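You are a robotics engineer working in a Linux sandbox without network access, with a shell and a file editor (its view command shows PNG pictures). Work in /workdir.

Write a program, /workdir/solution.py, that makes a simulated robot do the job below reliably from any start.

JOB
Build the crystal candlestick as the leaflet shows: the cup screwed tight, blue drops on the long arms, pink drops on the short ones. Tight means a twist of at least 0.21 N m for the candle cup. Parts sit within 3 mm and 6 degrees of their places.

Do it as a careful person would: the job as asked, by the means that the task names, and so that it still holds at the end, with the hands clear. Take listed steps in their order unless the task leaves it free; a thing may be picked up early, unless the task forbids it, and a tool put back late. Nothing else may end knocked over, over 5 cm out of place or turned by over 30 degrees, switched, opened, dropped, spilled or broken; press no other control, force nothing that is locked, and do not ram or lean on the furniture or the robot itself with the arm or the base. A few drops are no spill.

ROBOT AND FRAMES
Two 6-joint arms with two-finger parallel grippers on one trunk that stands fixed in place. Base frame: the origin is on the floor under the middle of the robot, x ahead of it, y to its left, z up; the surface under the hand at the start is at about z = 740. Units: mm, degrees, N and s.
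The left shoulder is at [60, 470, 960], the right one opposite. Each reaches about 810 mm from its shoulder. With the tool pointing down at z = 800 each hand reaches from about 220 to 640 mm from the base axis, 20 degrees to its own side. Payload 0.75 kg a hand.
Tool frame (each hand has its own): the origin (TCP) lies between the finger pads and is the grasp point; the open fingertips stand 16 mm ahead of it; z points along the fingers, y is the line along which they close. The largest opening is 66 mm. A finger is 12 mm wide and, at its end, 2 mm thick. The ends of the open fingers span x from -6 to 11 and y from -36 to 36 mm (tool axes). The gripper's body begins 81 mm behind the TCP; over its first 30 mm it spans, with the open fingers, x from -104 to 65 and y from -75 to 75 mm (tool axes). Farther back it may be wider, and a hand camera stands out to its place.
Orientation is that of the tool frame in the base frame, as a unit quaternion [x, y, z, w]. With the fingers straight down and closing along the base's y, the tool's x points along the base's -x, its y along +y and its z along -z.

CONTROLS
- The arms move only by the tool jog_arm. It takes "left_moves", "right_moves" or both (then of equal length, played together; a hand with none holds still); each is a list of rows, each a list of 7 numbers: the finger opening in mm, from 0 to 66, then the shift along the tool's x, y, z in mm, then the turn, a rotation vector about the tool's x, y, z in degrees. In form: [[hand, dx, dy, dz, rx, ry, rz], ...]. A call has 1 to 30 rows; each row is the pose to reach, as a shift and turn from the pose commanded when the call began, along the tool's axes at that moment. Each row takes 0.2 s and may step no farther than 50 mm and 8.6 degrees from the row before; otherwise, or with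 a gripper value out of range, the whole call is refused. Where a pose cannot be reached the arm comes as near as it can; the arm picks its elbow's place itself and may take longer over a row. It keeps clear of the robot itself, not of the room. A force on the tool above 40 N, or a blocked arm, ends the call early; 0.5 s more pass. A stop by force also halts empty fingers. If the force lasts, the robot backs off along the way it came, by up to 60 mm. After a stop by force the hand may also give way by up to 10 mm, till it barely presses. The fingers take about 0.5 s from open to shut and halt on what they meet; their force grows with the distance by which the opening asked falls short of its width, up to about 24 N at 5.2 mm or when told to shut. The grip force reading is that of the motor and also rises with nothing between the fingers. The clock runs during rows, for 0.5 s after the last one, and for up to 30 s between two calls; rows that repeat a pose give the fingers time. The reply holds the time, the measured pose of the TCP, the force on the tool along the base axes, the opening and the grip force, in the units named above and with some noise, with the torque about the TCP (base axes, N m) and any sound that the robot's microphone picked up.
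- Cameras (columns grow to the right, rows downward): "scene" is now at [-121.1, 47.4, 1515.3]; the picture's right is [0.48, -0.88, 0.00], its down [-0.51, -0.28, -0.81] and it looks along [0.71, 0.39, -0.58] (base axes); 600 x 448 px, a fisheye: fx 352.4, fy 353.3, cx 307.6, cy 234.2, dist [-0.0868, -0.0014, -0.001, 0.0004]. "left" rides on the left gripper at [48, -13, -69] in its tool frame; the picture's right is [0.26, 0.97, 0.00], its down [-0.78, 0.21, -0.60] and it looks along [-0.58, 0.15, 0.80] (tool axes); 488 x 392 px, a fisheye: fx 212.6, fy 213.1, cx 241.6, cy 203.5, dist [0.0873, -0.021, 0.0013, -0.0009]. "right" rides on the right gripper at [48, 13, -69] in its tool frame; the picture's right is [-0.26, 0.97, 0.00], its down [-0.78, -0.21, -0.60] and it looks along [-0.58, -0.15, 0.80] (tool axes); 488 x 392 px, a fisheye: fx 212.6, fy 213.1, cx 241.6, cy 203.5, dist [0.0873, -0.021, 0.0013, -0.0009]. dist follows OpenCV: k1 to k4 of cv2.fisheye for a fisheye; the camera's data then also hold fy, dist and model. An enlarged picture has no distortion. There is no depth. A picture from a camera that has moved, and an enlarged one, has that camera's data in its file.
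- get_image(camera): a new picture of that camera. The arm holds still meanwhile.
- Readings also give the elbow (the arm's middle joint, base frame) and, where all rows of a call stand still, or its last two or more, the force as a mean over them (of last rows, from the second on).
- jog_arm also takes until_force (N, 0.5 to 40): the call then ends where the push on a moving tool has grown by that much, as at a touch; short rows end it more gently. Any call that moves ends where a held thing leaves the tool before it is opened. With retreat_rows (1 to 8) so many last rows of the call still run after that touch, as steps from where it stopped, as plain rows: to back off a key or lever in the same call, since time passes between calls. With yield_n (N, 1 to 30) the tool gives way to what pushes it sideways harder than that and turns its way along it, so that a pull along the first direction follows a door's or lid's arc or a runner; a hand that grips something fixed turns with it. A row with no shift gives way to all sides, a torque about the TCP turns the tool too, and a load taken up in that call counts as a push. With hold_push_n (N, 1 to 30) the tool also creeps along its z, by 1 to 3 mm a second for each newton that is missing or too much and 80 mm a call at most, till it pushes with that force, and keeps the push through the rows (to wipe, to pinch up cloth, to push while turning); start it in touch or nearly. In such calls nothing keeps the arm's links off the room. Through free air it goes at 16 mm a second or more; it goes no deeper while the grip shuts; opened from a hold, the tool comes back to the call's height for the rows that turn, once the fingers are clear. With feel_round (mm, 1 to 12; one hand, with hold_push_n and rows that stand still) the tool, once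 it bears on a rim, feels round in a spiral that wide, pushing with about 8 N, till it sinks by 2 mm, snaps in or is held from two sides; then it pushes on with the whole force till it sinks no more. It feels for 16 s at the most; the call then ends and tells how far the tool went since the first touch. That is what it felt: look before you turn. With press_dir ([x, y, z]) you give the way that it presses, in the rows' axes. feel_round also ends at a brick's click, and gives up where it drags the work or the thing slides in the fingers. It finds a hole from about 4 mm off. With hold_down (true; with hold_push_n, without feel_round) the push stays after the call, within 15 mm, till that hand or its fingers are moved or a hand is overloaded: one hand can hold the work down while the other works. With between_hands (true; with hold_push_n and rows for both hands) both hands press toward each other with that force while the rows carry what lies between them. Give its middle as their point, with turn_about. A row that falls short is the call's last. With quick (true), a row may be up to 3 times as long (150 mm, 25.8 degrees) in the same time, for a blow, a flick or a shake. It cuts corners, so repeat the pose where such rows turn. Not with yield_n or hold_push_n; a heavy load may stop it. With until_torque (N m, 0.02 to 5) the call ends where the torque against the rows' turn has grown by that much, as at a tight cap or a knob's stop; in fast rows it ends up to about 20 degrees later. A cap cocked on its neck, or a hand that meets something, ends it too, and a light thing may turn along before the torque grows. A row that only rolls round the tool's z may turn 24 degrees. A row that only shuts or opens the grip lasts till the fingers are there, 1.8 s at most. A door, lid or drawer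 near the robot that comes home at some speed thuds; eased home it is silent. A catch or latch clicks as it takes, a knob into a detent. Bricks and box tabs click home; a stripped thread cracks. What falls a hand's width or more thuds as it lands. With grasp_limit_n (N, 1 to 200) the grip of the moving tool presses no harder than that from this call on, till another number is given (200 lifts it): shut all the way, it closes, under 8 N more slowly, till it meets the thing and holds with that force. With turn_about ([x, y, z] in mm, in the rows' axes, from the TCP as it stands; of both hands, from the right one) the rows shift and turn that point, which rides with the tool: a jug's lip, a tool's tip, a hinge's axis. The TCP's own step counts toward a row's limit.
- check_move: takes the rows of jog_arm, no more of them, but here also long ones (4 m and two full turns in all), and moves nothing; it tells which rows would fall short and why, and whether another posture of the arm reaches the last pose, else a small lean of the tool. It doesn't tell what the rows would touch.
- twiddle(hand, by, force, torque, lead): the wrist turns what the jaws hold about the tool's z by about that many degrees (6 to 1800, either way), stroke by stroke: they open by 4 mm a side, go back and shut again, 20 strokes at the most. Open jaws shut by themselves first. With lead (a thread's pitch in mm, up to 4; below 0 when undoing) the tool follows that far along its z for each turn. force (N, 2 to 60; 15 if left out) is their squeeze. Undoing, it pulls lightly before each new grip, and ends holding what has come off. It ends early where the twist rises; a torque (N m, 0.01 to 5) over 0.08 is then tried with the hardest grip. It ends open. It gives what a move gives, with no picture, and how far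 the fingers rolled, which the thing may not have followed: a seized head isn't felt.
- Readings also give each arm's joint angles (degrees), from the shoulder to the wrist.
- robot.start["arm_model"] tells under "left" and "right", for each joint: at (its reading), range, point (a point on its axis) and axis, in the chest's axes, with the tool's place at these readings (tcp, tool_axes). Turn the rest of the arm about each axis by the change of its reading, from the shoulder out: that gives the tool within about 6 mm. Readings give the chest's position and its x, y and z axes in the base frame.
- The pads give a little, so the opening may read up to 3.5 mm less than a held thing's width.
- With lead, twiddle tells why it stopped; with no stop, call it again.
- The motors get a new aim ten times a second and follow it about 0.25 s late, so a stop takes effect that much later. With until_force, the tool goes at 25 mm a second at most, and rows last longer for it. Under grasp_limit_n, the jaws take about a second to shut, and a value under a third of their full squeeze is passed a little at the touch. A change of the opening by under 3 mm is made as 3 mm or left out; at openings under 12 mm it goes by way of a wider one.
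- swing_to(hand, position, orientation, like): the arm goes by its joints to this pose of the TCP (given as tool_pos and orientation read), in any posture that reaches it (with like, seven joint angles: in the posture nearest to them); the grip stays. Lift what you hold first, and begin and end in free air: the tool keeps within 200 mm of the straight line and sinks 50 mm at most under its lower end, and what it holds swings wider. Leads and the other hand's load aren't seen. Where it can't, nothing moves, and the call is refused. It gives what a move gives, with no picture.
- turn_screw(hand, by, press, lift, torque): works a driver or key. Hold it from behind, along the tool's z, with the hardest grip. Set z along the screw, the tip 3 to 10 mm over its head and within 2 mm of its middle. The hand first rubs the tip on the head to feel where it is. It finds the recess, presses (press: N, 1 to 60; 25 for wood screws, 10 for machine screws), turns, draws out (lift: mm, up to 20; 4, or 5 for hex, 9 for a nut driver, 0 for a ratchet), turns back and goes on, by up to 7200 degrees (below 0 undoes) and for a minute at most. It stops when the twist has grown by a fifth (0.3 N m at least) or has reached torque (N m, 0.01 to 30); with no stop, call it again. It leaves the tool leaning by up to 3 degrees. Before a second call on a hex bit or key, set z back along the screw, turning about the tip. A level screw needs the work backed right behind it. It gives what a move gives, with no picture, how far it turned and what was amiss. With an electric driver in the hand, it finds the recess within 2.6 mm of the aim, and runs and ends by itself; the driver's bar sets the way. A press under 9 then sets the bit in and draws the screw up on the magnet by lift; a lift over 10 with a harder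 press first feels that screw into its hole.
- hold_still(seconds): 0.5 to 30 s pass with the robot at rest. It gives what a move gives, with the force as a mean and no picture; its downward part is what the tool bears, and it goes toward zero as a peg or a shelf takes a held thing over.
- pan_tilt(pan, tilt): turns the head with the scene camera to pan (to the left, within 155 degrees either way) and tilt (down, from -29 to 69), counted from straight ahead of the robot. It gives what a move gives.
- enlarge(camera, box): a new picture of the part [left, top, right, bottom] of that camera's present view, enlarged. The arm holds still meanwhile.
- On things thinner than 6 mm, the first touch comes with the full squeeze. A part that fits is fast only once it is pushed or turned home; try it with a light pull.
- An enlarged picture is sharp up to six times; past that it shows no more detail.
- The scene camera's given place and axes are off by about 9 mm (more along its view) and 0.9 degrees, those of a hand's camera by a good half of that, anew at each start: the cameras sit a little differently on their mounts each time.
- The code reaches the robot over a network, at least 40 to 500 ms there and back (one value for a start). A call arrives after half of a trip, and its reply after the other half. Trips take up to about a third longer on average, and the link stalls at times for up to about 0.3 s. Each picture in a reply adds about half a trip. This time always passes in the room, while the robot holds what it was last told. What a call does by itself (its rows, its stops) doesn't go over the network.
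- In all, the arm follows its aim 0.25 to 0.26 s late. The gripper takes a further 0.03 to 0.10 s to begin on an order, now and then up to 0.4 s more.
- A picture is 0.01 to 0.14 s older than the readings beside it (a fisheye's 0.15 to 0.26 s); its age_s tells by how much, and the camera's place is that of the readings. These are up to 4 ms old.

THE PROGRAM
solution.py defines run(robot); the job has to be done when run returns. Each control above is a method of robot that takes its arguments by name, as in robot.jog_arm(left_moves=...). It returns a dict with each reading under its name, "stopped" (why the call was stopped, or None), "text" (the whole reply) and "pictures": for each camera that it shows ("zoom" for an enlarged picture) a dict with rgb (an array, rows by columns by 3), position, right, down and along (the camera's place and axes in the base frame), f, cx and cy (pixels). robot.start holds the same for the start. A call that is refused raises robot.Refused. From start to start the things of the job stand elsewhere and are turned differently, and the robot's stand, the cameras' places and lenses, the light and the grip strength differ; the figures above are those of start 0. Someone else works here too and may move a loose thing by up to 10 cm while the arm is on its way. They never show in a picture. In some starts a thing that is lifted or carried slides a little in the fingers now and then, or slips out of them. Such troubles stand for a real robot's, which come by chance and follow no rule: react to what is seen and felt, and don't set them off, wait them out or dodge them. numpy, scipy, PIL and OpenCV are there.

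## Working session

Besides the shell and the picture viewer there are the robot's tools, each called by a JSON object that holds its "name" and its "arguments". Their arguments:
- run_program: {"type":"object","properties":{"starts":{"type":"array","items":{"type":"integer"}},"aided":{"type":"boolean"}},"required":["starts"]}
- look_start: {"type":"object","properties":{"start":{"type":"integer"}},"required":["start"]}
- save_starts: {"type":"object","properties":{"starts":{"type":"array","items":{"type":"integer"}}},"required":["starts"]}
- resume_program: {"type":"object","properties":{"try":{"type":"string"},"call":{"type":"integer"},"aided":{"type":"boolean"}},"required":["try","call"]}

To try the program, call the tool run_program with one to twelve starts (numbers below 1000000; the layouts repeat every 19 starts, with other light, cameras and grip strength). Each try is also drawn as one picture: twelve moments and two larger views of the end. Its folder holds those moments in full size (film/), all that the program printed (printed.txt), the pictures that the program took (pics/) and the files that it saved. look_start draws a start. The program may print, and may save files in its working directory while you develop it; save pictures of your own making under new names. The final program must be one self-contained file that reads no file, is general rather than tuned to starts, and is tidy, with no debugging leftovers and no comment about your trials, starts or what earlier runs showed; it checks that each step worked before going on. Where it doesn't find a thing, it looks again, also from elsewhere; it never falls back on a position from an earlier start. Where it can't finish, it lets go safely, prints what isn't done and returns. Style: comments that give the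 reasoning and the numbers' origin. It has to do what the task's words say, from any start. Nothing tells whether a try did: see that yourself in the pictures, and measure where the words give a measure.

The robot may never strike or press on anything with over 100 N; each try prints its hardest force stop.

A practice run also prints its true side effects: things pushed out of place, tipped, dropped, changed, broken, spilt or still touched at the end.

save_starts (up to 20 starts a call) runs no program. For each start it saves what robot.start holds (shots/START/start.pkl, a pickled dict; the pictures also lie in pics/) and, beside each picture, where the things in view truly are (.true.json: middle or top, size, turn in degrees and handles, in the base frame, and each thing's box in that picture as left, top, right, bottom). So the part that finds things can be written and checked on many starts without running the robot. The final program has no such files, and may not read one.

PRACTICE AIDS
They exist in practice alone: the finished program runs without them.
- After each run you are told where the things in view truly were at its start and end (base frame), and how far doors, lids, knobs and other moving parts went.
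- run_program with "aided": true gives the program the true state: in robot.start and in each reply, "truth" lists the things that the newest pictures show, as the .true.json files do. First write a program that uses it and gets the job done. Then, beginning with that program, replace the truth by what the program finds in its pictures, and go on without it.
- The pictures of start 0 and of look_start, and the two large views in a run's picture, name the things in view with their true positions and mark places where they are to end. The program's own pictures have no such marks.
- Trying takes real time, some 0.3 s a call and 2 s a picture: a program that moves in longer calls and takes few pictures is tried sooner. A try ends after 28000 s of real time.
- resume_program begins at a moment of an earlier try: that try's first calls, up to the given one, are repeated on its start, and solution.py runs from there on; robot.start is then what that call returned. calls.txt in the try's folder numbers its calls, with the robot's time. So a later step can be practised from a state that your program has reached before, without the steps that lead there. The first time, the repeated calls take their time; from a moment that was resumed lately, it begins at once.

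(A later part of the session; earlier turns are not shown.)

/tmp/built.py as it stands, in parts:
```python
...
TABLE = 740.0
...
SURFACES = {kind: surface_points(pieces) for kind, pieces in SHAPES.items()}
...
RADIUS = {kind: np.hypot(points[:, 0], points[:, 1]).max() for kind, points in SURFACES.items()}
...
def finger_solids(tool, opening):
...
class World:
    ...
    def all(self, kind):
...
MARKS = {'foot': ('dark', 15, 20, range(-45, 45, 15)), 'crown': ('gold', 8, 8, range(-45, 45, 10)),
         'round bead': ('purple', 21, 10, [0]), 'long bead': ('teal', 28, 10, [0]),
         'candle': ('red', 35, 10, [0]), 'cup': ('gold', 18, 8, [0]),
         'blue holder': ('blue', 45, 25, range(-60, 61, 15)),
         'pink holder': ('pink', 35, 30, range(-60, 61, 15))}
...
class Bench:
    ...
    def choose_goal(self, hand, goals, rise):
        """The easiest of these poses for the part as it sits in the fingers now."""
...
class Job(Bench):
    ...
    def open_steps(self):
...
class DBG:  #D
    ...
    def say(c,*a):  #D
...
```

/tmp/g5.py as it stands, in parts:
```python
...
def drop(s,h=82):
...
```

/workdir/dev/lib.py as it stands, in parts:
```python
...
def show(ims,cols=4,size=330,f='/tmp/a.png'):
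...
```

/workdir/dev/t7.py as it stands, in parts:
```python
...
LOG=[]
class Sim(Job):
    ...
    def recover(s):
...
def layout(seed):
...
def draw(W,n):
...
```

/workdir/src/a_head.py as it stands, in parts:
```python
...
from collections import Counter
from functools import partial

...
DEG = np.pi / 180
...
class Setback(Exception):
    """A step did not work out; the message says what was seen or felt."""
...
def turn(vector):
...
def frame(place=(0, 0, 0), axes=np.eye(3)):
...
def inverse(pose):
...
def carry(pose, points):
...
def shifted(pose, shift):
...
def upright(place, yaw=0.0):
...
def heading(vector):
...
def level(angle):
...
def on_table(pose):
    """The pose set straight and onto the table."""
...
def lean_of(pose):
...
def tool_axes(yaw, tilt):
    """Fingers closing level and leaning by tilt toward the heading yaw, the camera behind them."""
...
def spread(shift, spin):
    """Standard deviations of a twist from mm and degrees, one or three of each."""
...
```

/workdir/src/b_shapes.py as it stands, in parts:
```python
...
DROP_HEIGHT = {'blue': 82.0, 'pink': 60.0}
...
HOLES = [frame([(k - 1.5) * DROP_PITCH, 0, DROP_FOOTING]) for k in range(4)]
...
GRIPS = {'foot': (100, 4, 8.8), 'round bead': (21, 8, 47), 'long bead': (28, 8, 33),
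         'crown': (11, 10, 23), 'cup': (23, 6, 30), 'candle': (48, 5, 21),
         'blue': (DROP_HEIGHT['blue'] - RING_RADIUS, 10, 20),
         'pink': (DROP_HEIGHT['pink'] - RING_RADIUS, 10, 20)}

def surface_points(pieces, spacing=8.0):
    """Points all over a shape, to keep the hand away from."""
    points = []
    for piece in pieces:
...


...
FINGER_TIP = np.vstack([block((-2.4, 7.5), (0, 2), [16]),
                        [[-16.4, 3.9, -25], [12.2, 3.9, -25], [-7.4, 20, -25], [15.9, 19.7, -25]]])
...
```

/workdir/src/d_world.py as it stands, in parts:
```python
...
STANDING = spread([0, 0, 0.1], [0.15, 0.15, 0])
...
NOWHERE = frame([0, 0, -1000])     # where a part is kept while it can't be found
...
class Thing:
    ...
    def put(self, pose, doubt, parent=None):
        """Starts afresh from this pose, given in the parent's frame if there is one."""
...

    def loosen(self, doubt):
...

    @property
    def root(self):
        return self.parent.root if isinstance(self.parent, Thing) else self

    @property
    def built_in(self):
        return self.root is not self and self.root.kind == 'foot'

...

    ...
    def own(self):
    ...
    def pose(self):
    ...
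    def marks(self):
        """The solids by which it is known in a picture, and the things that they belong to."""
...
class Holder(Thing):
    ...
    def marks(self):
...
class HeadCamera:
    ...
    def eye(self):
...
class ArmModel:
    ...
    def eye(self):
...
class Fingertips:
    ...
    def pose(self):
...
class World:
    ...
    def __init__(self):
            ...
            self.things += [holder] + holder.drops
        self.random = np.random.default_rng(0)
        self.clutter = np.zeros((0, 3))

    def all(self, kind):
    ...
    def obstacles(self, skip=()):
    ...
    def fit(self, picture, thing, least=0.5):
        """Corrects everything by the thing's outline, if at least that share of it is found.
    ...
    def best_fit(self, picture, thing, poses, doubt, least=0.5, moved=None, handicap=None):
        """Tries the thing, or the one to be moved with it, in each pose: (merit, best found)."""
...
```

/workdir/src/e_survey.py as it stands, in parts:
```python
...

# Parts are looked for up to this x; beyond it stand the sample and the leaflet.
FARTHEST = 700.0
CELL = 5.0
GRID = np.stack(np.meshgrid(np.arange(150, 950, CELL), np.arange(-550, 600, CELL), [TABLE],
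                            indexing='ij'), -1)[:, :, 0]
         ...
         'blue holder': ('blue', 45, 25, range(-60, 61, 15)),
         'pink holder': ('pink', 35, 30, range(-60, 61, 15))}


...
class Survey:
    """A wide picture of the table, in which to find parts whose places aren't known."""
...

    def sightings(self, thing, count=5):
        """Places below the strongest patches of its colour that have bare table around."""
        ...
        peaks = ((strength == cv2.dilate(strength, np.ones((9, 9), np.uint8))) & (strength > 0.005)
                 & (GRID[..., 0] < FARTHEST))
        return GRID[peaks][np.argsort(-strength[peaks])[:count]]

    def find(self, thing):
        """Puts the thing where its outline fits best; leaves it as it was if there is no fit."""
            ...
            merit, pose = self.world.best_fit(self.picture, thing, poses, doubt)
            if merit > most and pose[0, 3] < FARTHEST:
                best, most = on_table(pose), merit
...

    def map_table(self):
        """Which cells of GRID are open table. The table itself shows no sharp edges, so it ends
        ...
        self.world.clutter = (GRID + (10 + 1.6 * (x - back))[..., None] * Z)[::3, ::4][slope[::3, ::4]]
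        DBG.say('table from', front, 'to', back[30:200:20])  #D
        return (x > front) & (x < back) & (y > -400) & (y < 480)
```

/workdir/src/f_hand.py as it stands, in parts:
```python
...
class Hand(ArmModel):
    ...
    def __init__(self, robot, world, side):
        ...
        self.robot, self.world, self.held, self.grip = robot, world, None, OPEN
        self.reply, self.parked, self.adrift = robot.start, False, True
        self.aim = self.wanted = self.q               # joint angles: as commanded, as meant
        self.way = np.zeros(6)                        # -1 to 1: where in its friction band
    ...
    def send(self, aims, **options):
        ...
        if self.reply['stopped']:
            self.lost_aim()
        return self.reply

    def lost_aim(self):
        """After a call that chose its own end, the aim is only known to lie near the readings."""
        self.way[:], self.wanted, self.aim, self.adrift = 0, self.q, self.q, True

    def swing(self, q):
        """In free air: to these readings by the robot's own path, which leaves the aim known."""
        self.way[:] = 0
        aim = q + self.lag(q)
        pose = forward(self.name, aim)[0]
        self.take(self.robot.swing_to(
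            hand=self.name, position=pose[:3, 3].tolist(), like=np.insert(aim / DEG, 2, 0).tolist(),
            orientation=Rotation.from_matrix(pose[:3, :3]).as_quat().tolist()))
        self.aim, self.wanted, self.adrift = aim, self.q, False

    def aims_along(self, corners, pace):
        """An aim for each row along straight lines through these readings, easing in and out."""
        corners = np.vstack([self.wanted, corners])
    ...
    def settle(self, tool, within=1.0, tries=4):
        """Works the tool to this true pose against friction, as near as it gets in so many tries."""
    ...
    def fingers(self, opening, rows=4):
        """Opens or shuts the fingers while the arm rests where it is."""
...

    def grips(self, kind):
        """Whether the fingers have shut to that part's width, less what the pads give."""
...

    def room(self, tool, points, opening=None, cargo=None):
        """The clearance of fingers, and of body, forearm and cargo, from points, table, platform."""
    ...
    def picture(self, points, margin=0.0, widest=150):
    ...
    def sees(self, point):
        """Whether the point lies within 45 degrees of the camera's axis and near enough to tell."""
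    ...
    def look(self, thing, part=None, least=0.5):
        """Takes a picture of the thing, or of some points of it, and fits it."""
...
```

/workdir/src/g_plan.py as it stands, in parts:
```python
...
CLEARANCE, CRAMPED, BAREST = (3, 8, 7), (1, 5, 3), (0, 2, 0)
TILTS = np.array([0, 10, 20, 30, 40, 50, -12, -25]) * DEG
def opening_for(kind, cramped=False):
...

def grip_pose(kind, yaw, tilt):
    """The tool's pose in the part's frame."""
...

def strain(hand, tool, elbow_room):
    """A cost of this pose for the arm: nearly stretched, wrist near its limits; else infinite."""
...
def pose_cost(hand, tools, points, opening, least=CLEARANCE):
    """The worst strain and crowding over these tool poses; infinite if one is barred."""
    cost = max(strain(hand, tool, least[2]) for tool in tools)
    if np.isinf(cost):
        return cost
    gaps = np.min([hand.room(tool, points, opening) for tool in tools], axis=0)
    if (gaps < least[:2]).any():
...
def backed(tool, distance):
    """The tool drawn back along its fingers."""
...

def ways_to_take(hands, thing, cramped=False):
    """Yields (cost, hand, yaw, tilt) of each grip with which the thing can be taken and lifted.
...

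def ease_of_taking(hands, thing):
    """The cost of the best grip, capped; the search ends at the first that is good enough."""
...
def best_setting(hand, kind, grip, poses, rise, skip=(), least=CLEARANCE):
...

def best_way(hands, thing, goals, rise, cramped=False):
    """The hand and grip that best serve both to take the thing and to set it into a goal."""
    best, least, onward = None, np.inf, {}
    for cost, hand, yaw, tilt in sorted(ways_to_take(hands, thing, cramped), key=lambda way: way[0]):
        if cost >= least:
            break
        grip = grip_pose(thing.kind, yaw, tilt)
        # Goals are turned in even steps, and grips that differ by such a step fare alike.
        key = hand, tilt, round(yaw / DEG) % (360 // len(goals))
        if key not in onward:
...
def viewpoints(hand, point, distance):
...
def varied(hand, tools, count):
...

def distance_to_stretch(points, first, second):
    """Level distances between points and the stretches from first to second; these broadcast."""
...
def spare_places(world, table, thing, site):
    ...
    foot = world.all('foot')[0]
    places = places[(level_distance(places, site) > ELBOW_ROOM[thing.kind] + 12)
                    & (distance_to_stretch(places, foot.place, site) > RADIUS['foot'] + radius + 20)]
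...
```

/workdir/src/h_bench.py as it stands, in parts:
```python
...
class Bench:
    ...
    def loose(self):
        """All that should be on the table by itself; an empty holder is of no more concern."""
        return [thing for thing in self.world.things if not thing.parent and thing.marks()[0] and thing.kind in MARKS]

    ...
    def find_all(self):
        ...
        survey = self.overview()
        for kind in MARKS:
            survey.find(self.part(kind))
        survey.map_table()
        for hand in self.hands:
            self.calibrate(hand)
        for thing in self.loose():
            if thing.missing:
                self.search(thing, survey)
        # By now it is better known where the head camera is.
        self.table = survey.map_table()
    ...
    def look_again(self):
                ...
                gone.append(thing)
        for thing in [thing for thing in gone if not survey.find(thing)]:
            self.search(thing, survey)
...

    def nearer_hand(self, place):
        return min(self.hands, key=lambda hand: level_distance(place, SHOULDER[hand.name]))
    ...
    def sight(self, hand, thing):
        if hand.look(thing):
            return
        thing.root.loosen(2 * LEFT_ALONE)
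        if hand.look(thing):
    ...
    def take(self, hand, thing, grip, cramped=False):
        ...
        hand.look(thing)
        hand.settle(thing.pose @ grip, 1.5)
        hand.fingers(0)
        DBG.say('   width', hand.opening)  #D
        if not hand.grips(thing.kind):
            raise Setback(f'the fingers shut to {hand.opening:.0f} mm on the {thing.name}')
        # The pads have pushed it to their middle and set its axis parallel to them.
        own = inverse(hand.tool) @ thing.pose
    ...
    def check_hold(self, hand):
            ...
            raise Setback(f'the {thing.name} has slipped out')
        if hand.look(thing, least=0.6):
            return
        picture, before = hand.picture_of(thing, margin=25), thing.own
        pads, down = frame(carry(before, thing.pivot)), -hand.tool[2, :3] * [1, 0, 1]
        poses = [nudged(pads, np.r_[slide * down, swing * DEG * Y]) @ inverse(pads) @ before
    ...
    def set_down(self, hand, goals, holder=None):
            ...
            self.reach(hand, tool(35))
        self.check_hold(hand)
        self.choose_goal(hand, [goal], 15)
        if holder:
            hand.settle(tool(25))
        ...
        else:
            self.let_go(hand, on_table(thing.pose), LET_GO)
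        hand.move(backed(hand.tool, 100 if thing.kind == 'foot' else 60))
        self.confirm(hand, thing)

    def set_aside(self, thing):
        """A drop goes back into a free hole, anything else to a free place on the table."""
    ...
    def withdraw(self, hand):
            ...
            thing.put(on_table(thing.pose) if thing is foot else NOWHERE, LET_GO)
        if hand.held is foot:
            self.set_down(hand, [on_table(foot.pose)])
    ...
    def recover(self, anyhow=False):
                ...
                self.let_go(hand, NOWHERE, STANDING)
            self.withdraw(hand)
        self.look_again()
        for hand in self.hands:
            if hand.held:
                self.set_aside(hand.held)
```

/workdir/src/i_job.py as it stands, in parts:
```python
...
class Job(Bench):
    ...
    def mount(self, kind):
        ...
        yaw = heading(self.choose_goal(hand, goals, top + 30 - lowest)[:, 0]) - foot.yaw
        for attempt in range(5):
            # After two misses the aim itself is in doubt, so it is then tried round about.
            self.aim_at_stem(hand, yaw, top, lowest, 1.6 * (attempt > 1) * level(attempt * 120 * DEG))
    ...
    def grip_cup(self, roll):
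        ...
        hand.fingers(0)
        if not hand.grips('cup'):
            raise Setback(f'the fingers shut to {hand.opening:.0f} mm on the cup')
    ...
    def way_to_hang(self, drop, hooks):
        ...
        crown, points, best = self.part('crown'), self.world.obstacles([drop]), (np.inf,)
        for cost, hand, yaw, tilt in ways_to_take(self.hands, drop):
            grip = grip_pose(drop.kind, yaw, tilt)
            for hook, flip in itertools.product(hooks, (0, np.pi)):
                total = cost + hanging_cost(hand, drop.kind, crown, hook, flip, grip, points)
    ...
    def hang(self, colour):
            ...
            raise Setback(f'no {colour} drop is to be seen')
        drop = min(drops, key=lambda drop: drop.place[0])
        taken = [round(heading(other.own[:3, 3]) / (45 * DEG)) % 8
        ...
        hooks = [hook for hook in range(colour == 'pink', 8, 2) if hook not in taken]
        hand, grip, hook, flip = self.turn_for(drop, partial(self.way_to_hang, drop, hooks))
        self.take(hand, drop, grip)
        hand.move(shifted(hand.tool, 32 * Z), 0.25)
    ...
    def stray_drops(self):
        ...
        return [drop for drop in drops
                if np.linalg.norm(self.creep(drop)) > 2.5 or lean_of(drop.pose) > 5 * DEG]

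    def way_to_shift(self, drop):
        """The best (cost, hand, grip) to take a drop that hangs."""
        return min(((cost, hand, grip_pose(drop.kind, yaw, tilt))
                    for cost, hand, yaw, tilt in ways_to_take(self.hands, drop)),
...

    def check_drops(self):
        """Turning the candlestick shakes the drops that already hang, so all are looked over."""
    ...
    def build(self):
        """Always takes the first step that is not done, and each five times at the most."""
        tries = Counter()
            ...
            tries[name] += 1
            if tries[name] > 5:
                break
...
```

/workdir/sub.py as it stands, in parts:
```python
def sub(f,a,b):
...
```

```bash
cd /workdir && cat > /tmp/e3.py <<'EOF'
from sub import *
sub('e_survey.py','''# Parts are looked for up to this x; beyond it stand the sample and the leaflet.
FARTHEST = 700.0
''','''FARTHEST = 700.0      # the x beyond which no hand could take a part
''')
sub('e_survey.py','''                 & (GRID[..., 0] < FARTHEST))
''','''                 & self.in_front(thing, GRID))
''')
sub('e_survey.py','''    def sightings(self''','''    def in_front(self, thing, places):
        """Whether it could stand there. The sample at the back of the table has the same parts."""
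        back = np.interp(places[..., 1], GRID[0, :, 1], self.world.back) if len(self.world.back) else np.inf
        return places[..., 0] < np.minimum(FARTHEST, back + RADIUS[thing.kind] + 20)

    def sightings(self''')
sub('e_survey.py',"if merit > most and pose[0, 3] < FARTHEST:","if merit > most and self.in_front(thing, pose[:3, 3]):")
sub('e_survey.py','''        DBG.say('table from\'''','''        self.world.back = back
        DBG.say('table from\'''')
sub('e_survey.py','''        back = np.interp(places[..., 1], GRID[0, :, 1], self.world.back) if len(self.world.back) else np.inf
''','''        back = np.interp(places[..., 1], GRID[0, :, 1], self.world.back)
''')
sub('d_world.py','''        self.clutter = np.zeros((0, 3))
''','''        # Where the open table ends along each column of GRID, and points on what stands behind.
        self.back, self.clutter = GRID[-1, :, 0], np.zeros((0, 3))
''')
sub('h_bench.py','''        survey.map_table()
        for hand in self.hands:
            self.calibrate(hand)
''','''        survey.map_table()
        for thing in self.loose():
            if not survey.in_front(thing, thing.place):
                thing.put(NOWHERE, STANDING)
        for hand in self.hands:
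            self.calibrate(hand)
''')
sub('i_job.py',"np.linalg.norm(self.creep(drop)) > 2.5","np.linalg.norm(self.creep(drop)) > 2.3")
EOF
python3 /tmp/e3.py; cat dev/surv.py
```

```text
import sys
exec(open('/workdir/dev/lib.py').read())
DBG.quiet=2; DBG.say=classmethod(lambda *a:None)
exec(sys.argv[2] if len(sys.argv)>2 else '')
def load(p): J=json.load(open(p[:-4]+'.json')); J['rgb']=np.ascontiguousarray(cv2.imread(p)[...,::-1]); return J
bad=0; E=[]
for d in sorted(sum((glob.glob('/workdir/runs/%s*'%r) for r in sys.argv[1].split(',')),[])):
    n=int(d.split('start')[-1]); P=sorted(glob.glob(d+'/pics/*zoom.png'),key=lambda p:int(p.split('/')[-1].split('_')[0]))[:2]
    class R:
        def enlarge(**k): return {'pictures':{'zoom':load(P.pop(0))}}
    W=World(); head=HeadCamera(W.errors,load(d+'/pics/002_scene.png')); S=Survey(W,panorama(R,head)); TT=true_things(n%19); o=''
    for k in MARKS:
        t=W.all(k)[0]; S.find(t)
    for k in MARKS:
        t=W.all(k)[0]; e=min(level_distance(T[:3,3],t.place) for kk,T in TT if kk==k.split()[-1] or kk==k)
        if t.missing: o+=' MISSING '+k
        elif e>30: o+=' WRONG %s %.0f'%(k,e)
        else: E.append(e)
    if o: print(d[14:],o,flush=True)
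print(len(E),np.percentile(E,[50,90,100]))
```

```bash
cd /workdir && python3 - <<'EOF'
s=open('dev/surv.py').read()
s=s.replace("""    for k in MARKS:
        t=W.all(k)[0]; e=min(""","""    S.map_table(); M.append(min(np.interp(T[1,3],GRID[0,:,1],W.back)-T[0,3] for kk,T in TT))
    for t in W.things:
        if t.kind in MARKS and not S.in_front(t,t.place): o+=' BEHIND '+t.kind; t.put(NOWHERE,STANDING)
    for k in MARKS:
        t=W.all(k)[0]; e=min(""").replace("bad=0; E=[]","bad=0; E=[]; M=[]")+"print('back margin',np.sort(M)[:10])\n"
open('dev/surv.py','w').write(s)
EOF
(timeout 560 python3 dev/surv.py 032,031 > /tmp/s1.txt 2>&1 &) ; timeout 560 python3 dev/surv.py 030 ; sleep 20; cat /tmp/s1.txt
```

```text
96 [10.14 23.1  27.56]
back margin [ 24.  36.  40.  51.  53.  81.  85.  88. 113. 116.]
032_start40  BEHIND round bead MISSING round bead
103 [ 8.38 19.33 26.57]
back margin [ 16.  46.  49.  56.  58.  75.  85. 101. 103. 113.]
```

```bash
cd /workdir && cp -r src /tmp/src_before_lying && cp -r src dev/src_032 && cat > /tmp/e4.py <<'EOF'
from sub import *
# shapes
sub('b_shapes.py','''

def surface_points(''','''# A part that has fallen over: how high its axis then lies. A drop is then taken by its prism.
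ON_SIDE = {'round bead': 23.0, 'long bead': 16.0, 'cup': 14.5, 'candle': 10.5, 'blue': 6.7, 'pink': 6.7}
SIDE_GRIPS = {**GRIPS, **{colour: (top - 35, 10, 13.4) for colour, top in DROP_HEIGHT.items()}}


def surface_points(''')
# world
sub('d_world.py','''    @property
    def hand(self):''','''    @property
    def lies(self):
        return not self.parent and lean_of(self.pose) > 45 * DEG

    @property
    def hand(self):''')
# survey
sub('e_survey.py','''         'pink holder': ('pink', 35, 30, range(-60, 61, 15))}
''','''         'pink holder': ('pink', 35, 30, range(-60, 61, 15)),
         'blue': ('blue', 31, 8, []), 'pink': ('pink', 20, 8, [])}
TUMBLED = spread([12, 12, 1], [7, 7, 10])     # doubt about a part that is tried on its side


def on_side(kind, place, yaw, roll=0.0):
    """Lying with its middle over this place, its top toward yaw and its side at roll down."""
    return (upright(place + ON_SIDE[kind] * Z, yaw) @ frame(axes=turn(90 * DEG * Y))
            @ upright(-MARKS[kind][1] * Z, -roll))
''')
cut('e_survey.py','    def find(self, thing):','    def map_table(','''    def fit_standing(self, thing, place):
        _, _, breadth, yaws = MARKS[thing.kind]
        doubt = STANDING + spread([max(breadth, 12), 12, 0], [0, 0, 7])
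        first = 0.0 if thing.lies else thing.yaw
        poses = [upright(place, first + yaw * DEG) for yaw in yaws]
        merit, pose = self.world.best_fit(self.picture, thing, poses, doubt)
        return merit, on_table(pose) if merit else None, doubt

    def fit_lying(self, thing, place):
        """A drop comes to rest on a facet, which leaves its ring 22.5 degrees off level."""
        kind, height = thing.kind, MARKS[thing.kind][1]
        ray = place + height * Z - self.picture.camera.eye[:3, 3]
        place = place + (ON_SIDE[kind] - height) * (ray / ray[2] - Z)
        rolls = (-22.5, 22.5) if kind in DROP_HEIGHT else (0,)
        poses = [on_side(kind, place, yaw * DEG, roll * DEG)
                 for yaw in range(0, 360, 24) for roll in rolls]
        merit, pose = self.world.best_fit(self.picture, thing, poses, TUMBLED)
        return merit - 0.1, pose, TUMBLED / 2     # out of so many tries one fits a little by chance

    def find(self, thing, fallen=False):
        """Puts the thing where its outline fits best; leaves it as it was if there is no fit."""
        ways = [self.fit_standing] + [self.fit_lying] * (fallen and thing.kind in ON_SIDE)
        best, most = None, 0.0
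        for place, way in itertools.product(self.sightings(thing), ways):
            merit, pose, doubt = way(thing, place)
            DBG.say('   tried', thing.kind, way.__name__, place, round(merit, 2)) if fallen else 0  #D
            if merit > most and self.in_front(thing, pose[:3, 3]):
                best, most = (pose, doubt), merit
            if most > 0.8:
                break
        DBG.say('survey', thing.kind, round(most, 2), None if best is None else best[0][:3, 3].round())  #D
        if best is None:
            return False
        thing.put(*best)
        return self.world.fit(self.picture, thing) > 0

''')
# hand
sub('f_hand.py','''        self.reply, self.parked, self.adrift = robot.start, False, True
''','''        self.width, self.seat = 0.0, None     # of what it holds: where it would land, on what
        self.reply, self.parked, self.adrift = robot.start, False, True
''')
sub('f_hand.py','''            self.lost_aim()
        return self.reply

''','''            self.lost_aim()
        if self.held and (self.opening < self.width / 2 or 'left the tool' in str(self.reply['stopped'])):
            self.lost_part()
        return self.reply

    def lost_part(self):
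        """The foot is never carried high. Any other part may be anywhere now, unless it was right
        over the hole that it came from, or over the stem or hook that it was bound for."""
        thing, self.held, self.payload = self.held, None, 0.0
        if thing.kind == 'foot':
            thing.put(on_table(thing.pose), spread([3, 3, 0.1], [0.15, 0.15, 5]))
        elif self.seat and level_distance(self.seat[1].pose[:3] @ self.seat[0][:, 3], thing.place) < 25:
            thing.put(self.seat[0], spread(0.7, 3), self.seat[1])
            self.world.unconfirmed.append(thing)
        else:
            thing.put(NOWHERE, STANDING)
        raise Setback(f'the {thing.name} has slipped out')

''')
cut('f_hand.py','    def grips(self, kind):','    def room(','''    def grips(self, width):
        """Whether the fingers have shut to this width, less what the pads give."""
        return -5 < self.opening - width < 3

''')
sub('d_world.py','''        self.random = np.random.default_rng(0)
''','''        self.random, self.unconfirmed = np.random.default_rng(0), []
''')
# plan
cut('g_plan.py','def grip_pose(','def strain(','''def grip_pose(kind, yaw, tilt, grips=GRIPS):
    """The tool's pose in the part's frame."""
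    height, ahead, _ = grips[kind]
    axes = tool_axes(yaw, tilt)
    return frame(height * Z - ahead * axes[:, 2], axes)


def side_grip(kind, yaw, tilt):
    """The like for a part that lies, drawn back till the fingertips are 3 mm over the table."""
    grip = grip_pose(kind, yaw, tilt, SIDE_GRIPS)
    depth = (carry(grip, FINGER_TIP) @ level(yaw) * np.sign(tilt)).max()
    return backed(grip, max(0.0, depth + 3 - ON_SIDE[kind]) / abs(np.sin(tilt)))


def width_at(kind, grip):
    """How wide the part is where this grip takes it."""
    height = carry(grip, GRIPS[kind][1] * Z)[2]
    return min(GRIPS[kind], SIDE_GRIPS[kind], key=lambda hold: abs(hold[0] - height))[2]


def underside(thing):
    """The heading, in its own frame, of the side that a part lies on, or would be laid on."""
    return heading(thing.own[2] * (1 if thing.hand else -1))


''')
cut('g_plan.py','def ways_to_take(','def ease_of_taking(','''def grips_for(thing, cramped):
    """Yields each grip worth trying, after a cost for the tool's lean."""
    if thing.lies:
        # Taken aslant by about 45 degrees, it can be stood up with the opposite slant.
        for tilt, flip in itertools.product(np.arange(40, 115, 5) * DEG, (0, 1)):
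            yield abs(np.cos(tilt)), side_grip(thing.kind, underside(thing) + flip * np.pi,
                                               -tilt if flip else tilt)
        return
    step = 180 if thing.kind in DROP_HEIGHT else 5 if cramped else 15
    tilts = np.arange(-25, 56, 5) * DEG if cramped else TILTS
    for tilt, yaw in itertools.product(tilts, np.arange(0, 360, step) * DEG):
        yield abs(tilt) + (tilt < 0) / 2, grip_pose(thing.kind, yaw, tilt)


def ways_to_take(hands, thing, cramped=False):
    """Yields (cost, hand, grip) of each way in which the thing can be taken and lifted.

    For a cramped place it tries more turns and tilts, opens less and makes do with less room.
    """
    points = hands[0].world.obstacles([thing])
    least = CRAMPED if cramped or thing.lies else CLEARANCE
    for (lean, grip), hand in itertools.product(grips_for(thing, cramped), hands):
        tool = thing.pose @ grip
        cost = pose_cost(hand, [tool, backed(tool, 50), shifted(tool, 30 * Z)], points,
                         opening_for(thing.kind, cramped), least)
        if np.isfinite(cost):
            yield cost + lean, hand, grip


''')
sub('g_plan.py','''    for cost, hand, yaw, tilt in sorted(''','''    for cost, hand, grip in sorted(''')
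sub('g_plan.py','''        grip = grip_pose(thing.kind, yaw, tilt)
        # Goals''','''        # Goals''')
sub('g_plan.py','''key = hand, tilt, round(yaw / DEG) % (360 // len(goals))''','''key = hand, round(grip[2, 0], 3), round(grip[2, 2], 3), round(heading(grip[:, 1]) / DEG) % (360 // len(goals))''')
sub('g_plan.py','''def distance_to_stretch(''','''def laid_out(hands, thing, place):
    """The few poses on its side at this place from which the thing is best taken aslant."""
    kind, roll, points = thing.kind, underside(thing), hands[0].world.obstacles([thing])
    poses = [on_side(kind, place, yaw * DEG, roll) for yaw in range(0, 360, 20)]
    tools = [pose @ side_grip(kind, roll, 50 * DEG) for pose in poses]
    costs = [min(pose_cost(hand, [tool, backed(tool, 50)], points, opening_for(kind), CRAMPED)
                 for hand in hands) for tool in tools]
    return [pose for pose, cost in zip(poses, costs) if cost < min(costs) + 1.5]


def distance_to_stretch(''')
sub('g_plan.py',"level_distance(places, site) > ELBOW_ROOM[thing.kind] + 12","level_distance(places, site) > ELBOW_ROOM.get(thing.kind, 170) + 12")
# bench
sub('h_bench.py','''        for kind in MARKS:
            survey.find(self.part(kind))
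''','''        for thing in self.loose():
            survey.find(thing)
''')
sub('h_bench.py',"if not thing.parent and thing.marks()[0] and thing.kind in MARKS]","if not thing.parent and thing.marks()[0]]")
cut('h_bench.py','        for thing in [thing for thing in gone if not survey.find(thing)]:','    def nearer_hand(','''        # From the head a round bead on its side looks much like one that stands.
        for thing in [thing for thing in gone if not survey.find(thing) or thing.kind in ON_SIDE]:
            self.search(thing, survey)

    def search(self, thing, survey):
        """With the hands' cameras: where it was, where the head sees its colour, then all over."""
        DBG.step('search', thing.kind)  #D
        spots = [thing.place] * (not thing.missing) + list(survey.sightings(thing, 2))
        for spot in spots + list(SEARCH_SPOTS):
            hand = self.nearer_hand(spot)
            for tool in viewpoints(hand, spot, 220)[:4:3]:
                self.reach(hand, tool)
                if (not thing.missing and hand.sees(thing.place)
                        and hand.look(thing, least=0.85 if thing.kind in ON_SIDE else 0.5)):
                    return
                if (Survey(self.world, hand.picture(spot[None], 170)).find(thing, fallen=True)
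                        and (thing.kind not in ON_SIDE or self.examine(thing))):
                    return
        thing.put(NOWHERE, STANDING)

    def examine(self, thing):
        """Tells from close by whether the thing stands or how it lies."""
        middle = carry(thing.pose, MARKS[thing.kind][1] * Z)
        hand = self.nearer_hand(middle)
        for number, tool in enumerate(varied(hand, viewpoints(hand, middle, 110), 2)):
            self.reach(hand, tool)
            if number:
                hand.look(thing)
            elif not Survey(self.world, hand.picture(middle[None], 70)).find(thing, fallen=True):
                return False
            if not thing.lies:
                return True
        thing.put(thing.pose, LET_GO + spread([0, 0, 0.5], 0))
        return True

''')
sub('h_bench.py','''        hand.settle(thing.pose @ grip, 1.5)
        hand.fingers(0)
        DBG.say('   width', hand.opening)  #D
        if not hand.grips(thing.kind):
''','''        hand.settle(thing.pose @ grip, 0.7 if thing.lies else 1.5)
        hand.fingers(0)
        DBG.say('   width', hand.opening)  #D
        hand.width, hand.seat = width_at(thing.kind, grip), thing.parent and (thing.base, thing.parent)
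        if not hand.grips(hand.width):
''')
sub('h_bench.py','''        if not hand.grips(thing.kind):
            raise Setback(f'the {thing.name} has slipped out')
        if hand.look(thing, least=0.6):''','''        if hand.look(thing, least=0.6):''')
sub('h_bench.py','''pads, down = frame(carry(before, thing.pivot)), -hand''','''pads, down = frame(GRIPS[thing.kind][1] * Z), -hand''')
sub('h_bench.py','''            self.let_go(hand, on_table(thing.pose), LET_GO)
''','''            self.let_go(hand, shifted(goal, (thing.place - goal[:3, 3]) * [1, 1, 0]), LET_GO)
''')
cut('h_bench.py','    def set_aside(','        if hand.held is foot:','''    def resting_places(self, thing):
        """Yields (goals, holder): free holes for a drop, else free places on the table. What can't
        be stood up as it lies or is held is laid down so that it can be."""
        places = spare_places(self.world, self.table, thing, self.site)
        if thing.kind in DROP_HEIGHT:
            holder = self.part(thing.kind + ' holder')
            for hole in HOLES * (not holder.missing):
                if all(level_distance(drop.own[:3, 3], hole[:3, 3]) > 20 for drop in holder.marks()[1]):
                    yield turned(carry(holder.pose, hole[:3, 3]), 180, holder.yaw), holder
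        else:
            for place in places:
                yield turned(place), None
        if thing.kind in ON_SIDE and (thing.lies or thing.hand):
            for goals in filter(None, (laid_out(self.hands, thing, place) for place in places)):
                yield goals, None

    def set_aside(self, thing):
        for goals, holder in self.resting_places(thing):
            hand = thing.hand or self.fetch(thing, goals, 35)
            if hand and np.isfinite(best_setting(hand, thing.kind, inverse(thing.own), goals, 35,
                                                 least=CRAMPED)[0]):
                return self.set_down(hand, goals, holder)
        raise Setback(f'there is no place to set the {thing.name} aside')

    def withdraw(self, hand):
        """Out of whatever it was at: straight up with a part, straight back without."""
        thing, foot = hand.held, self.part('foot')
        hand.fingers(hand.grip)
''')
sub('h_bench.py','''            self.withdraw(hand)
        self.look_again()
''','''            self.withdraw(hand)
        while self.world.unconfirmed:
            thing = self.world.unconfirmed.pop()
            with suppress(Setback):
                self.confirm(self.nearer_hand(thing.place), thing)
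        self.look_again()
''')
sub('h_bench.py','''        if hand.look(thing):
            return
        thing.loosen(spread(2, 3))''','''        if hand.sees(thing.place) and hand.look(thing):
            return
        thing.loosen(spread(2, 3))''')
sub('a_head.py','from functools','from contextlib import suppress\nfrom functools')
# job
sub('i_job.py',"if not hand.grips('cup'):","if not hand.grips(GRIPS['cup'][2]):")
sub('i_job.py','''        for attempt in range(5):
            # After two''','''        hand.seat = upright(seat * Z, yaw), foot
        for attempt in range(5):
            # After two''')
sub('i_job.py','''        for cost, hand, yaw, tilt in ways_to_take(self.hands, drop):
            grip = grip_pose(drop.kind, yaw, tilt)
''','''        for cost, hand, grip in ways_to_take(self.hands, drop):
''')
cut('i_job.py',"        return min(((cost, hand, grip_pose(","    def check_drops(","""        return min(ways_to_take(self.hands, drop), key=lambda way: way[0], default=(np.inf,))

""")
sub('i_job.py','''        if np.isinf(cost):
            raise Setback(f'the hook of the {drop.name} is out of reach')
''','''        if np.isinf(cost) and not drop.lies:
            raise Setback(f'the hook of the {drop.name} is out of reach')
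''')
sub('i_job.py',"key=lambda drop: drop.place[0])","key=lambda drop: (not drop.lies, drop.place[0]))")
sub('i_job.py','''        hand, grip, hook, flip = self.turn_for(drop, partial(self.way_to_hang, drop, hooks))
''','''        way = self.turn_for(drop, partial(self.way_to_hang, drop, hooks))
        if not way:
            return self.set_aside(drop)     # to where it can be taken better next time
        hand, grip, hook, flip = way
''')
sub('i_job.py','''            self.check_hold(hand)
            self.sight_candlestick(hand)
            if np.isinf(hanging_cost''','''            hand.seat = seat, crown
            self.check_hold(hand)
            self.sight_candlestick(hand)
            if np.isinf(hanging_cost''')
sub('i_job.py','each five times at the most','each seven times at the most')
sub('i_job.py','tries[name] > 5','tries[name] > 7')
EOF
python3 /tmp/e4.py && python3 build.py && python3 -c "import ast;ast.parse(open('solution.py').read())"; cat dev/t7.py; grep MARK runs/032_start42/log.txt | cut -c1-60
```

```text
# random layouts through the planner only
import sys; A=sys.argv[1:]
exec(open('/workdir/dev/lib.py').read())
S=pickle.load(open('/workdir/shots/0/start.pkl','rb'))
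class R:
    start=S
    class Refused(Exception): pass
RANGE={'blue holder':((350,575),(-235,-20),28),'pink holder':((375,530),(-335,-160),22),'foot':((330,585),(-65,200),180),'crown':((375,585),(115,415),180)}
LOG=[]
class Sim(Job):
    def take(s,hand,thing,grip,cramped=False):
        if cramped: LOG.append('cramped '+thing.kind)
        thing.put(inverse(grip),IN_FINGERS,hand); hand.held=thing; hand.q=hand.wanted=joints_for(hand.name,frame([400,0,900],tool_axes(0,0)))
    def set_down(s,hand,goals,holder=None):
        t=hand.held; _,g=best_setting(hand,t.kind,inverse(t.own),goals,30); t.put(g,STANDING); hand.held=None; LOG.append('down '+t.kind[:5])
    def aim_at_stem(s,*a): pass
    def lower(s,*a): return True
    def let_go(s,hand,pose,doubt,parent=None): t,hand.held=hand.held,None; t.put(pose,doubt,parent)
    def sight_candlestick(s,*a,**k): pass
    def confirm(s,*a): pass
    def screw_cup(s): s.tightened=.3
    def turn_candlestick(s,a): f=s.part('foot'); f.put(upright(f.place,f.yaw-a),STANDING); LOG.append('t%d'%round(a/DEG))
    def thread(s,*a): pass
    def release_drop(s,hand,seat): s.let_go(hand,seat,ON_HOOK,s.part('crown'))
    def centre_drop(s,*a): pass
    def check_drops(s): s.drops_checked=True
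    def recover(s):
        for h in s.hands:
            if h.held: s.set_aside(h.held)
    def overview(s):
        for h in s.hands: h.parked=True
    def attempt(s,name,action):
        try: action()
        except Setback as e: LOG.append('SETBACK %s: %s'%(name,e)); return False
        return True
Hand.move=lambda *a,**k:None
DBG.say=DBG.step=DBG.mark=DBG.final=classmethod(lambda *a:None)
def layout(seed):
    J=Sim(R); W=J.world; g=np.random.default_rng(seed); done=[]
    if seed<19:
        TT=true_things(seed)
        for k,T in TT:
            if k=='holder': c=min((t for t in TT if t[0] in DROP_HEIGHT),key=lambda t:np.linalg.norm(t[1][:2,3]-T[:2,3]))[0]; W.all(c+' holder')[0].put(T,STANDING)
            elif k not in DROP_HEIGHT: W.all(k)[0].put(T,STANDING)
    else:
      dx=g.uniform(-25,10)
      for k in ['blue holder','pink holder','foot','crown','round bead','long bead','cup','candle']:
        xs,ys,a=RANGE.get(k,((270,622),(-340,260),180)); t=J.part(k)
        while True:
            t.put(upright([g.uniform(*xs)+dx,g.uniform(*ys),TABLE],g.uniform(-a,a)*DEG),STANDING); P=carry(t.pose,SURFACES[k])[:,:2]
            if min(level_distance(t.place,s) for s in SHOULDER.values())<(696 if k not in RANGE else 666 if k=='foot' else 636) and all(np.linalg.norm(P[:,None]-Q[None],axis=2).min()>20 for Q in done): done.append(P); break
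    back=max(max(t.place[0] for t in W.things)+45,640); x,y=GRID[...,0],GRID[...,1]; J.table=(x>back-440)&(x>220)&(x<back)&(y>-400)&(y<480)
    slope=(x>=back)&(x<back+170)&(abs(y)<440); W.clutter=(GRID+(10+1.6*(x-back))[...,None]*Z)[::3,::4][slope[::3,::4]]
    return J
def draw(W,n):
    im=np.full((560,900,3),255,np.uint8); P=lambda p:np.c_[450-p[:,1],760-p[:,0]].round().astype(np.int32)
    for s in SIDES: cv2.circle(im,tuple(int(v) for v in P(SHOULDER[s][None])[0]),570,(200,200,200),2)
    C={'gold':(0,170,220),'dark':(60,60,60),'purple':(200,0,150),'teal':(170,170,0),'blue':(255,80,0),'pink':(180,130,255),'red':(0,0,255),'wood':(150,190,210)}
    for t in W.things:
        for pc,pose in t.solids(): cv2.fillConvexPoly(im,cv2.convexHull(P(carry(pose,pc.corners))),C[pc.colour])
    cv2.putText(im,str(n),(10,60),0,2,(0,0,0),4); cv2.rectangle(im,(0,0),(899,559),(0,0,0),2); return im
if __name__=='__main__':
  import io,contextlib
  for n in eval(A[0]):
    J=layout(n); LOG.clear(); t0=time.time()
    with contextlib.redirect_stdout(io.StringIO()): J.build()
    L=[l for i,l in enumerate(LOG) if l not in LOG[:i] or l[0]=='t']
    print(n,'FAIL' if J.open_steps() else 'ok',J.site[:2],'|'.join(L),'%.0fs'%(time.time()-t0),flush=True)
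== call 0 t 0 MARK find the parts None
== call 57 t 78 MARK stand the foot within reach None
== call 73 t 109 MARK put on the round bead None
== call 91 t 140 MARK over round bead None
== call 101 t 153 MARK put on the long bead None
== call 118 t 179 MARK over long bead None
== call 129 t 193 MARK put on the crown None
== call 150 t 223 MARK over crown None
== call 161 t 234 MARK put on the cup None
== call 177 t 261 MARK over cup None
== call 184 t 268 MARK screw the cup tight None
== call 240 t 395 MARK seated None
== call 266 t 428 MARK hang blue drop 1 None
== call 266 t 428 MARK drop cost 0.3 None
== call 298 t 473 MARK hang blue drop 2 None
== call 298 t 473 MARK drop cost 2.0 None
== call 334 t 522 MARK hang blue drop 3 None
== call 354 t 562 MARK drop cost 1.2 None
== call 388 t 614 MARK hang blue drop 4 None
== call 406 t 650 MARK drop cost 1.4 None
== call 438 t 704 MARK hang pink drop 1 None
== call 438 t 704 MARK drop cost 0.5 None
== call 469 t 743 MARK hang pink drop 2 None
== call 469 t 743 MARK drop cost 0.7 None
== call 501 t 787 MARK hang pink drop 3 None
== call 520 t 827 MARK drop cost 0.7 None
== call 553 t 875 MARK hang pink drop 4 None
== call 569 t 912 MARK drop cost 0.7 None
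== call 605 t 966 MARK look the drops over None
== call 645 t 999 MARK put in the candle None
== call 666 t 1039 MARK over candle None
== call 675 t 1048 MARK take the hands away None
```

```bash
cd /workdir && python3 - <<'EOF'
from sub import *
sub('g_plan.py','depth + 3 - ON_SIDE[kind]','depth + 3.1 - ON_SIDE[kind]')
s=open('dev/t7.py').read()
s=s.replace("_,g=best_setting(hand,t.kind,inverse(t.own),goals,30); t.put(g,STANDING); hand.held=None; LOG.append('down '+t.kind[:5])","g=s.choose_goal(hand,goals,30); t.put(inverse(holder.pose)@g if holder else g,STANDING,holder); hand.held=None; LOG.append(('hole ' if holder else 'laid ' if t.lies else 'down ')+t.kind[:5])")
s=s.replace("        thing.put(inverse(grip)","        if thing.lies: LOG.append('side %s %d'%(hand.name[0],np.sign(-grip[2,0])*round(np.arccos(-grip[2,2])/DEG)))\n        thing.put(inverse(grip)").replace("def recover(s):","def recover(s,a):")
open('dev/t7.py','w').write(s)
open('dev/t10.py','w').write('''import sys; B=sys.argv[1:]
__name__='x'; exec(open('/workdir/dev/t7.py').read())
import io,contextlib
for n in eval(B[0]):
    g=np.random.default_rng(n); J=layout(n%19); kind=list(ON_SIDE)[n%6]; W=J.world
    target='hang %s drop %d'%(kind,g.integers(1,5)) if kind in DROP_HEIGHT else 'put in the candle' if kind=='candle' else 'put on the '+kind
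    with contextlib.redirect_stdout(io.StringIO()):
        while J.open_steps()[0][0]!=target: J.attempt(*J.open_steps()[0])
    t=min((t for t in W.all(kind) if not t.built_in),key=lambda t:t.place[0]); a,b=on_table(t.pose)[:3,3],J.part('foot').place; O=W.obstacles([t]); O=O[O[:,2]<TABLE+45]
    while True:
        p=a+(b-a)*g.uniform()*(g.uniform()<.5)+g.normal(0,35,3)*[1,1,0]; t.put(on_side(kind,p,g.uniform(0,7),g.choice([-1,1])*22.5*DEG),STANDING)
        if p[0]>240 and np.linalg.norm(carry(t.pose,SURFACES[kind])[:,None,:2]-O[None,:,:2],axis=2).min()>5: break
    gap=np.linalg.norm(carry(t.pose,SURFACES[kind])[:,None,:2]-O[None,:,:2],axis=2).min()
    LOG.clear(); t0=time.time()
    with contextlib.redirect_stdout(io.StringIO()):
        for k in range(5):
            if J.open_steps()[0][0]!=target: break
            if not J.attempt(*J.open_steps()[0]): J.attempt('rec',partial(J.recover,0))
    L=[l[-42:] for i,l in enumerate(LOG) if l not in LOG[:i] or l[0]!='S']
    print(n,target[-11:],'FAIL' if J.open_steps()[0][0]==target else 'ok',p[:2].round(),'stem %.0f gap %.0f'%(level_distance(p,b),gap),'|'.join(L),'%.0fs'%(time.time()-t0),flush=True)
''')
EOF
(timeout 570 python3 dev/t10.py "range(24,48)" > /tmp/s1.txt 2>&1 &) ; timeout 570 python3 dev/t10.py "range(0,24)" 2>&1 | cut -c1-170; sleep 5; cut -c1-170 /tmp/s1.txt
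```

```text
0  round bead ok [452.  77.] stem 133 gap 42 side l 90|laid round|side l 65 5s
1 e long bead ok [ 637. -184.] stem 385 gap 11 side r -70|laid long |side r 55 5s
2  on the cup FAIL [409. 121.] stem 105 gap 36 up: there is no place to set the cup aside 90s
3  the candle ok [357. -38.] stem 172 gap 40 side l -75 1s
4 blue drop 3 FAIL [ 575. -168.] stem 341 gap 16 ere is no place to set the blue drop aside 24s
5 pink drop 3 FAIL [ 510. -295.] stem 456 gap 9 ere is no place to set the pink drop aside 13s
6  round bead ok [335. 153.] stem 112 gap 36 side l 65 0s
7 e long bead ok [ 316. -225.] stem 395 gap 49 side r 80|laid long |side r 55 11s
8  on the cup ok [ 276. -157.] stem 229 gap 31 side r 95|laid cup|side r 55 10s
9  the candle FAIL [294.  37.] stem 91 gap 17  there is no place to set the candle aside 85s
10 blue drop 4 FAIL [420. -17.] stem 131 gap 32 ere is no place to set the blue drop aside 121s
11 pink drop 1 ok [ 313. -181.] stem 246 gap 29 t60|side r 75 10s
12  round bead ok [356. 255.] stem 159 gap 62 side l 65 1s
13 e long bead ok [409. 337.] stem 241 gap 54 side l 60 1s
24  round bead FAIL [273. 196.] stem 89 gap 13 re is no place to set the round bead aside 40s
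25 e long bead ok [ 277. -319.] stem 365 gap 84 side r 80|laid long |side r 55 14s
26  on the cup FAIL [343.  87.] stem 91 gap 23 up: there is no place to set the cup aside 112s
27  the candle FAIL [449.  36.] stem 122 gap 30  there is no place to set the candle aside 116s
28 blue drop 3 ok [495. -85.] stem 274 gap 70 side r 100|laid blue|t45|side r 55 11s
29 pink drop 4 FAIL [378. -58.] stem 126 gap 16 ere is no place to set the pink drop aside 55s
30  round bead ok [398. 143.] stem 111 gap 16 side l 65 0s
31 e long bead FAIL [531. -28.] stem 262 gap 54 ere is no place to set the long bead aside 15s
32  on the cup FAIL [269. -47.] stem 169 gap 48 up: there is no place to set the cup aside 98s
```

```bash
cd /workdir && python3 - <<'EOF'
s=open('dev/t10.py').read()
s=s.replace("    LOG.clear(); t0","""    if len(B)>1:
        P=W.obstacles([t]); print(n,kind,'yaw %.0f'%(heading(t.pose[:,2])/DEG)); IM.append(draw(W,n))
        for lean,grip in list(grips_for(t,False))[::3]:
            T=t.pose@grip; print('  %4d'%(np.sign(-grip[2,0])*np.arccos(-grip[2,2])/DEG),*['%s %s %s'%(h.name[0],'inf' if np.isinf(strain(h,T,3)) else 'ok ',np.round(h.room(T,P,opening_for(kind,True)))) for h in J.hands])
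        show(IM,3,450); continue
    LOG.clear(); t0""").replace("import io,contextlib\n","import io,contextlib; IM=[]\n")
open('dev/t10.py','w').write(s)
EOF
python3 dev/t10.py "[4,31,32,27,29,10]" x
```

```text
4 blue yaw -38
    40 l inf [ -6. -56.] r inf [ -6. -56.]
   -45 l inf [ -7. -49.] r inf [ -7. -49.]
    54 l inf [  3. -49.] r inf [  3. -49.]
   -59 l inf [  3. -22.] r inf [  3. -22.]
    70 l inf [  3. -19.] r inf [  3. -19.]
   -75 l inf [ 3. -1.] r inf [ 3. -1.]
    85 l inf [  3. -12.] r inf [  3. -12.]
   -90 l inf [ 3. 11.] r inf [ 3. 11.]
   100 l inf [-3.  7.] r ok  [-3.  7.]
  -105 l inf [-3.  5.] r ok  [-3.  5.]
31 long bead yaw -77
    40 l inf [  9. -34.] r inf [  9. -34.]
   -45 l inf [  5. -14.] r inf [  5. -14.]
    54 l inf [  8. -11.] r inf [  8. -11.]
   -59 l inf [ 5. 12.] r inf [ 5. 12.]
    70 l inf [8. 1.] r inf [8. 1.]
   -75 l inf [ 6. 31.] r inf [ 6. 31.]
    85 l inf [ 8. 27.] r inf [ 8. 27.]
   -90 l inf [ 8. 37.] r inf [ 8. 37.]
   100 l inf [ 7. 33.] r inf [ 7. 33.]
  -105 l inf [ 8. 31.] r inf [ 8. 31.]
32 cup yaw 30
    40 l ok  [ -6. -26.] r inf [ -6. -26.]
   -45 l ok  [ -5. -22.] r inf [ -5. -22.]
    54 l ok  [  5. -27.] r ok  [  5. -27.]
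   -59 l ok  [  3. -26.] r ok  [  3. -26.]
    70 l ok  [  4. -24.] r ok  [  4. -24.]
   -75 l ok  [  3. -21.] r ok  [  3. -21.]
    85 l ok  [  4. -12.] r ok  [  4. -12.]
   -90 l ok  [ 4. -1.] r ok  [ 4. -1.]
   100 l ok  [  3. -12.] r ok  [  3. -12.]
  -105 l ok  [  4. -26.] r ok  [  4. -26.]
27 candle yaw -43
    40 l inf [  3. -15.] r inf [  3. -15.]
   -45 l inf [ 3. -6.] r inf [ 3. -6.]
    54 l inf [ 3. -1.] r inf [ 3. -1.]
   -59 l inf [3. 2.] r inf [3. 2.]
    70 l inf [3. 9.] r inf [3. 9.]
   -75 l inf [  3. -14.] r inf [  3. -14.]
    85 l inf [  3. -12.] r inf [  3. -12.]
   -90 l inf [  3. -14.] r inf [  3. -14.]
   100 l ok  [  3. -18.] r inf [  3. -18.]
  -105 l inf [  0. -30.] r inf [  0. -30.]
29 pink yaw 22
    40 l inf [  0. -12.] r inf [  0. -12.]
   -45 l inf [3. 4.] r inf [3. 4.]
    54 l inf [3. 1.] r inf [3. 1.]
   -59 l inf [ 3. -7.] r inf [ 3. -7.]
    70 l inf [  2. -10.] r ok  [  2. -10.]
   -75 l inf [  2. -13.] r ok  [  2. -13.]
    85 l inf [-1. -6.] r ok  [-1. -6.]
   -90 l inf [  1. -13.] r ok  [  1. -13.]
   100 l inf [ -1. -16.] r ok  [ -1. -16.]
  -105 l inf [ -2. -20.] r ok  [ -2. -20.]
10 blue yaw 105
    40 l inf [  3. -47.] r inf [  3. -47.]
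   -45 l ok  [  3. -43.] r inf [  3. -43.]
    54 l ok  [  3. -48.] r inf [  3. -48.]
   -59 l ok  [  1. -43.] r inf [  1. -43.]
    70 l ok  [ -3. -38.] r inf [ -3. -38.]
   -75 l ok  [ -3. -17.] r inf [ -3. -17.]
    85 l ok  [ -3. -13.] r inf [ -3. -13.]
   -90 l ok  [ -3. -13.] r ok  [ -3. -13.]
   100 l inf [ -1. -14.] r ok  [ -1. -14.]
  -105 l inf [ -1. -14.] r ok  [ -1. -14.]
```

```bash
cd /workdir && python3 - <<'EOF'
from sub import *
cut('g_plan.py','def side_grip(','def width_at(','''def side_grip(thing, tilt, roll=0.0):
    """The like for a part on its side, drawn back till the fingertips are 3 mm over the table."""
    kind, down = thing.kind, level(underside(thing))
    grip = grip_pose(kind, heading(down * tilt) + roll, tilt, SIDE_GRIPS)
    tips = np.vstack([carry(pose, piece.corners)
                      for piece, pose in finger_solids(grip, opening_for(kind, cramped=True))[::2]])
    return backed(grip, max(0.0, (tips @ down).max() + 3.1 - ON_SIDE[kind]) / (grip[:3, 2] @ down))


''')
cut('g_plan.py','        for tilt, flip in itertools.product(np.arange(40, 115, 5)','    step = 180 if','''        rolls = np.array([0, -10, 10, -20, 20, -30, 30] if cramped else [0]) * DEG
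        for tilt, sign, roll in itertools.product(np.arange(40, 135, 5) * DEG, (1, -1), rolls):
            grip = side_grip(thing, sign * tilt, roll)
            # The fingertips, 16 mm ahead of the TCP, still have to reach past its axis.
            if carry(inverse(grip), SIDE_GRIPS[thing.kind][0] * Z)[2] < 16:
                yield abs(np.cos(tilt)) + 3 * abs(roll), grip
        return
''')
sub('g_plan.py',"tools = [pose @ side_grip(kind, roll, 50 * DEG) for pose in poses]","tools = [pose @ side_grip(thing, 50 * DEG) for pose in poses]")
sub('g_plan.py','''    kind, roll, points = thing.kind, underside(thing), hands[0].world.obstacles([thing])
    poses = [on_side(kind, place, yaw * DEG, roll) for''','''    kind, points = thing.kind, hands[0].world.obstacles([thing])
    poses = [on_side(kind, place, yaw * DEG, underside(thing)) for''')
sub('g_plan.py','''def best_way(hands, thing, goals, rise, cramped=False):
    """The hand and grip that best serve both to take the thing and to set it into a goal."""
''','''def best_way(hands, thing, goals, rise, cramped=False):
    """The hand and grip that best serve both to take the thing and to set it into a goal."""
''')
EOF
cat > /tmp/t.py <<'EOF'
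__name__='x'; import sys; sys.argv=['x']; exec(open('/workdir/dev/t7.py').read())
J=layout(0)
for k in ON_SIDE:
    t=J.part(k); t.put(on_side(k,np.array([400,0,740.]),0.3,.39),STANDING)
    print(k,[[round(16-carry(inverse(side_grip(t,a*DEG,r*DEG)),SIDE_GRIPS[k][0]*Z)[2],1) for r in (0,10,20,30)] for a in (90,50,-45,120)])
EOF
python3 /tmp/t.py | sed 's/np.float64//g; s/[()]//g'
```

```text
round bead [[8.0, 8.0, 8.0, 5.7], [8.0, 8.0, 8.0, 5.4], [8.0, 8.0, 7.0, 0.5], [8.0, 8.0, 7.5, 2.2]]
long bead [[8.0, 8.0, 5.4, 1.6], [8.0, 8.0, 5.0, 0.1], [8.0, 5.3, 0.1, -5.2], [8.0, 6.1, 1.9, -2.5]]
cup [[10.0, 7.8, 4.3, 0.8], [10.0, 8.1, 3.6, -1.0], [8.6, 3.5, -1.4, -6.4], [8.8, 4.7, 0.6, -3.5]]
candle [[7.4, 4.5, 1.7, -1.3], [7.6, 3.9, 0.2, -3.7], [3.0, -1.1, -5.1, -9.3], [4.2, 0.9, -2.4, -5.8]]
blue [[3.6, 0.7, -2.2, -5.4], [2.7, -1.0, -4.9, -9.0], [-2.4, -6.4, -10.6, -15.1], [-0.2, -3.5, -6.8, -10.5]]
pink [[3.6, 0.7, -2.2, -5.4], [2.7, -1.0, -4.9, -9.0], [-2.4, -6.4, -10.6, -15.1], [-0.2, -3.5, -6.8, -10.5]]
```

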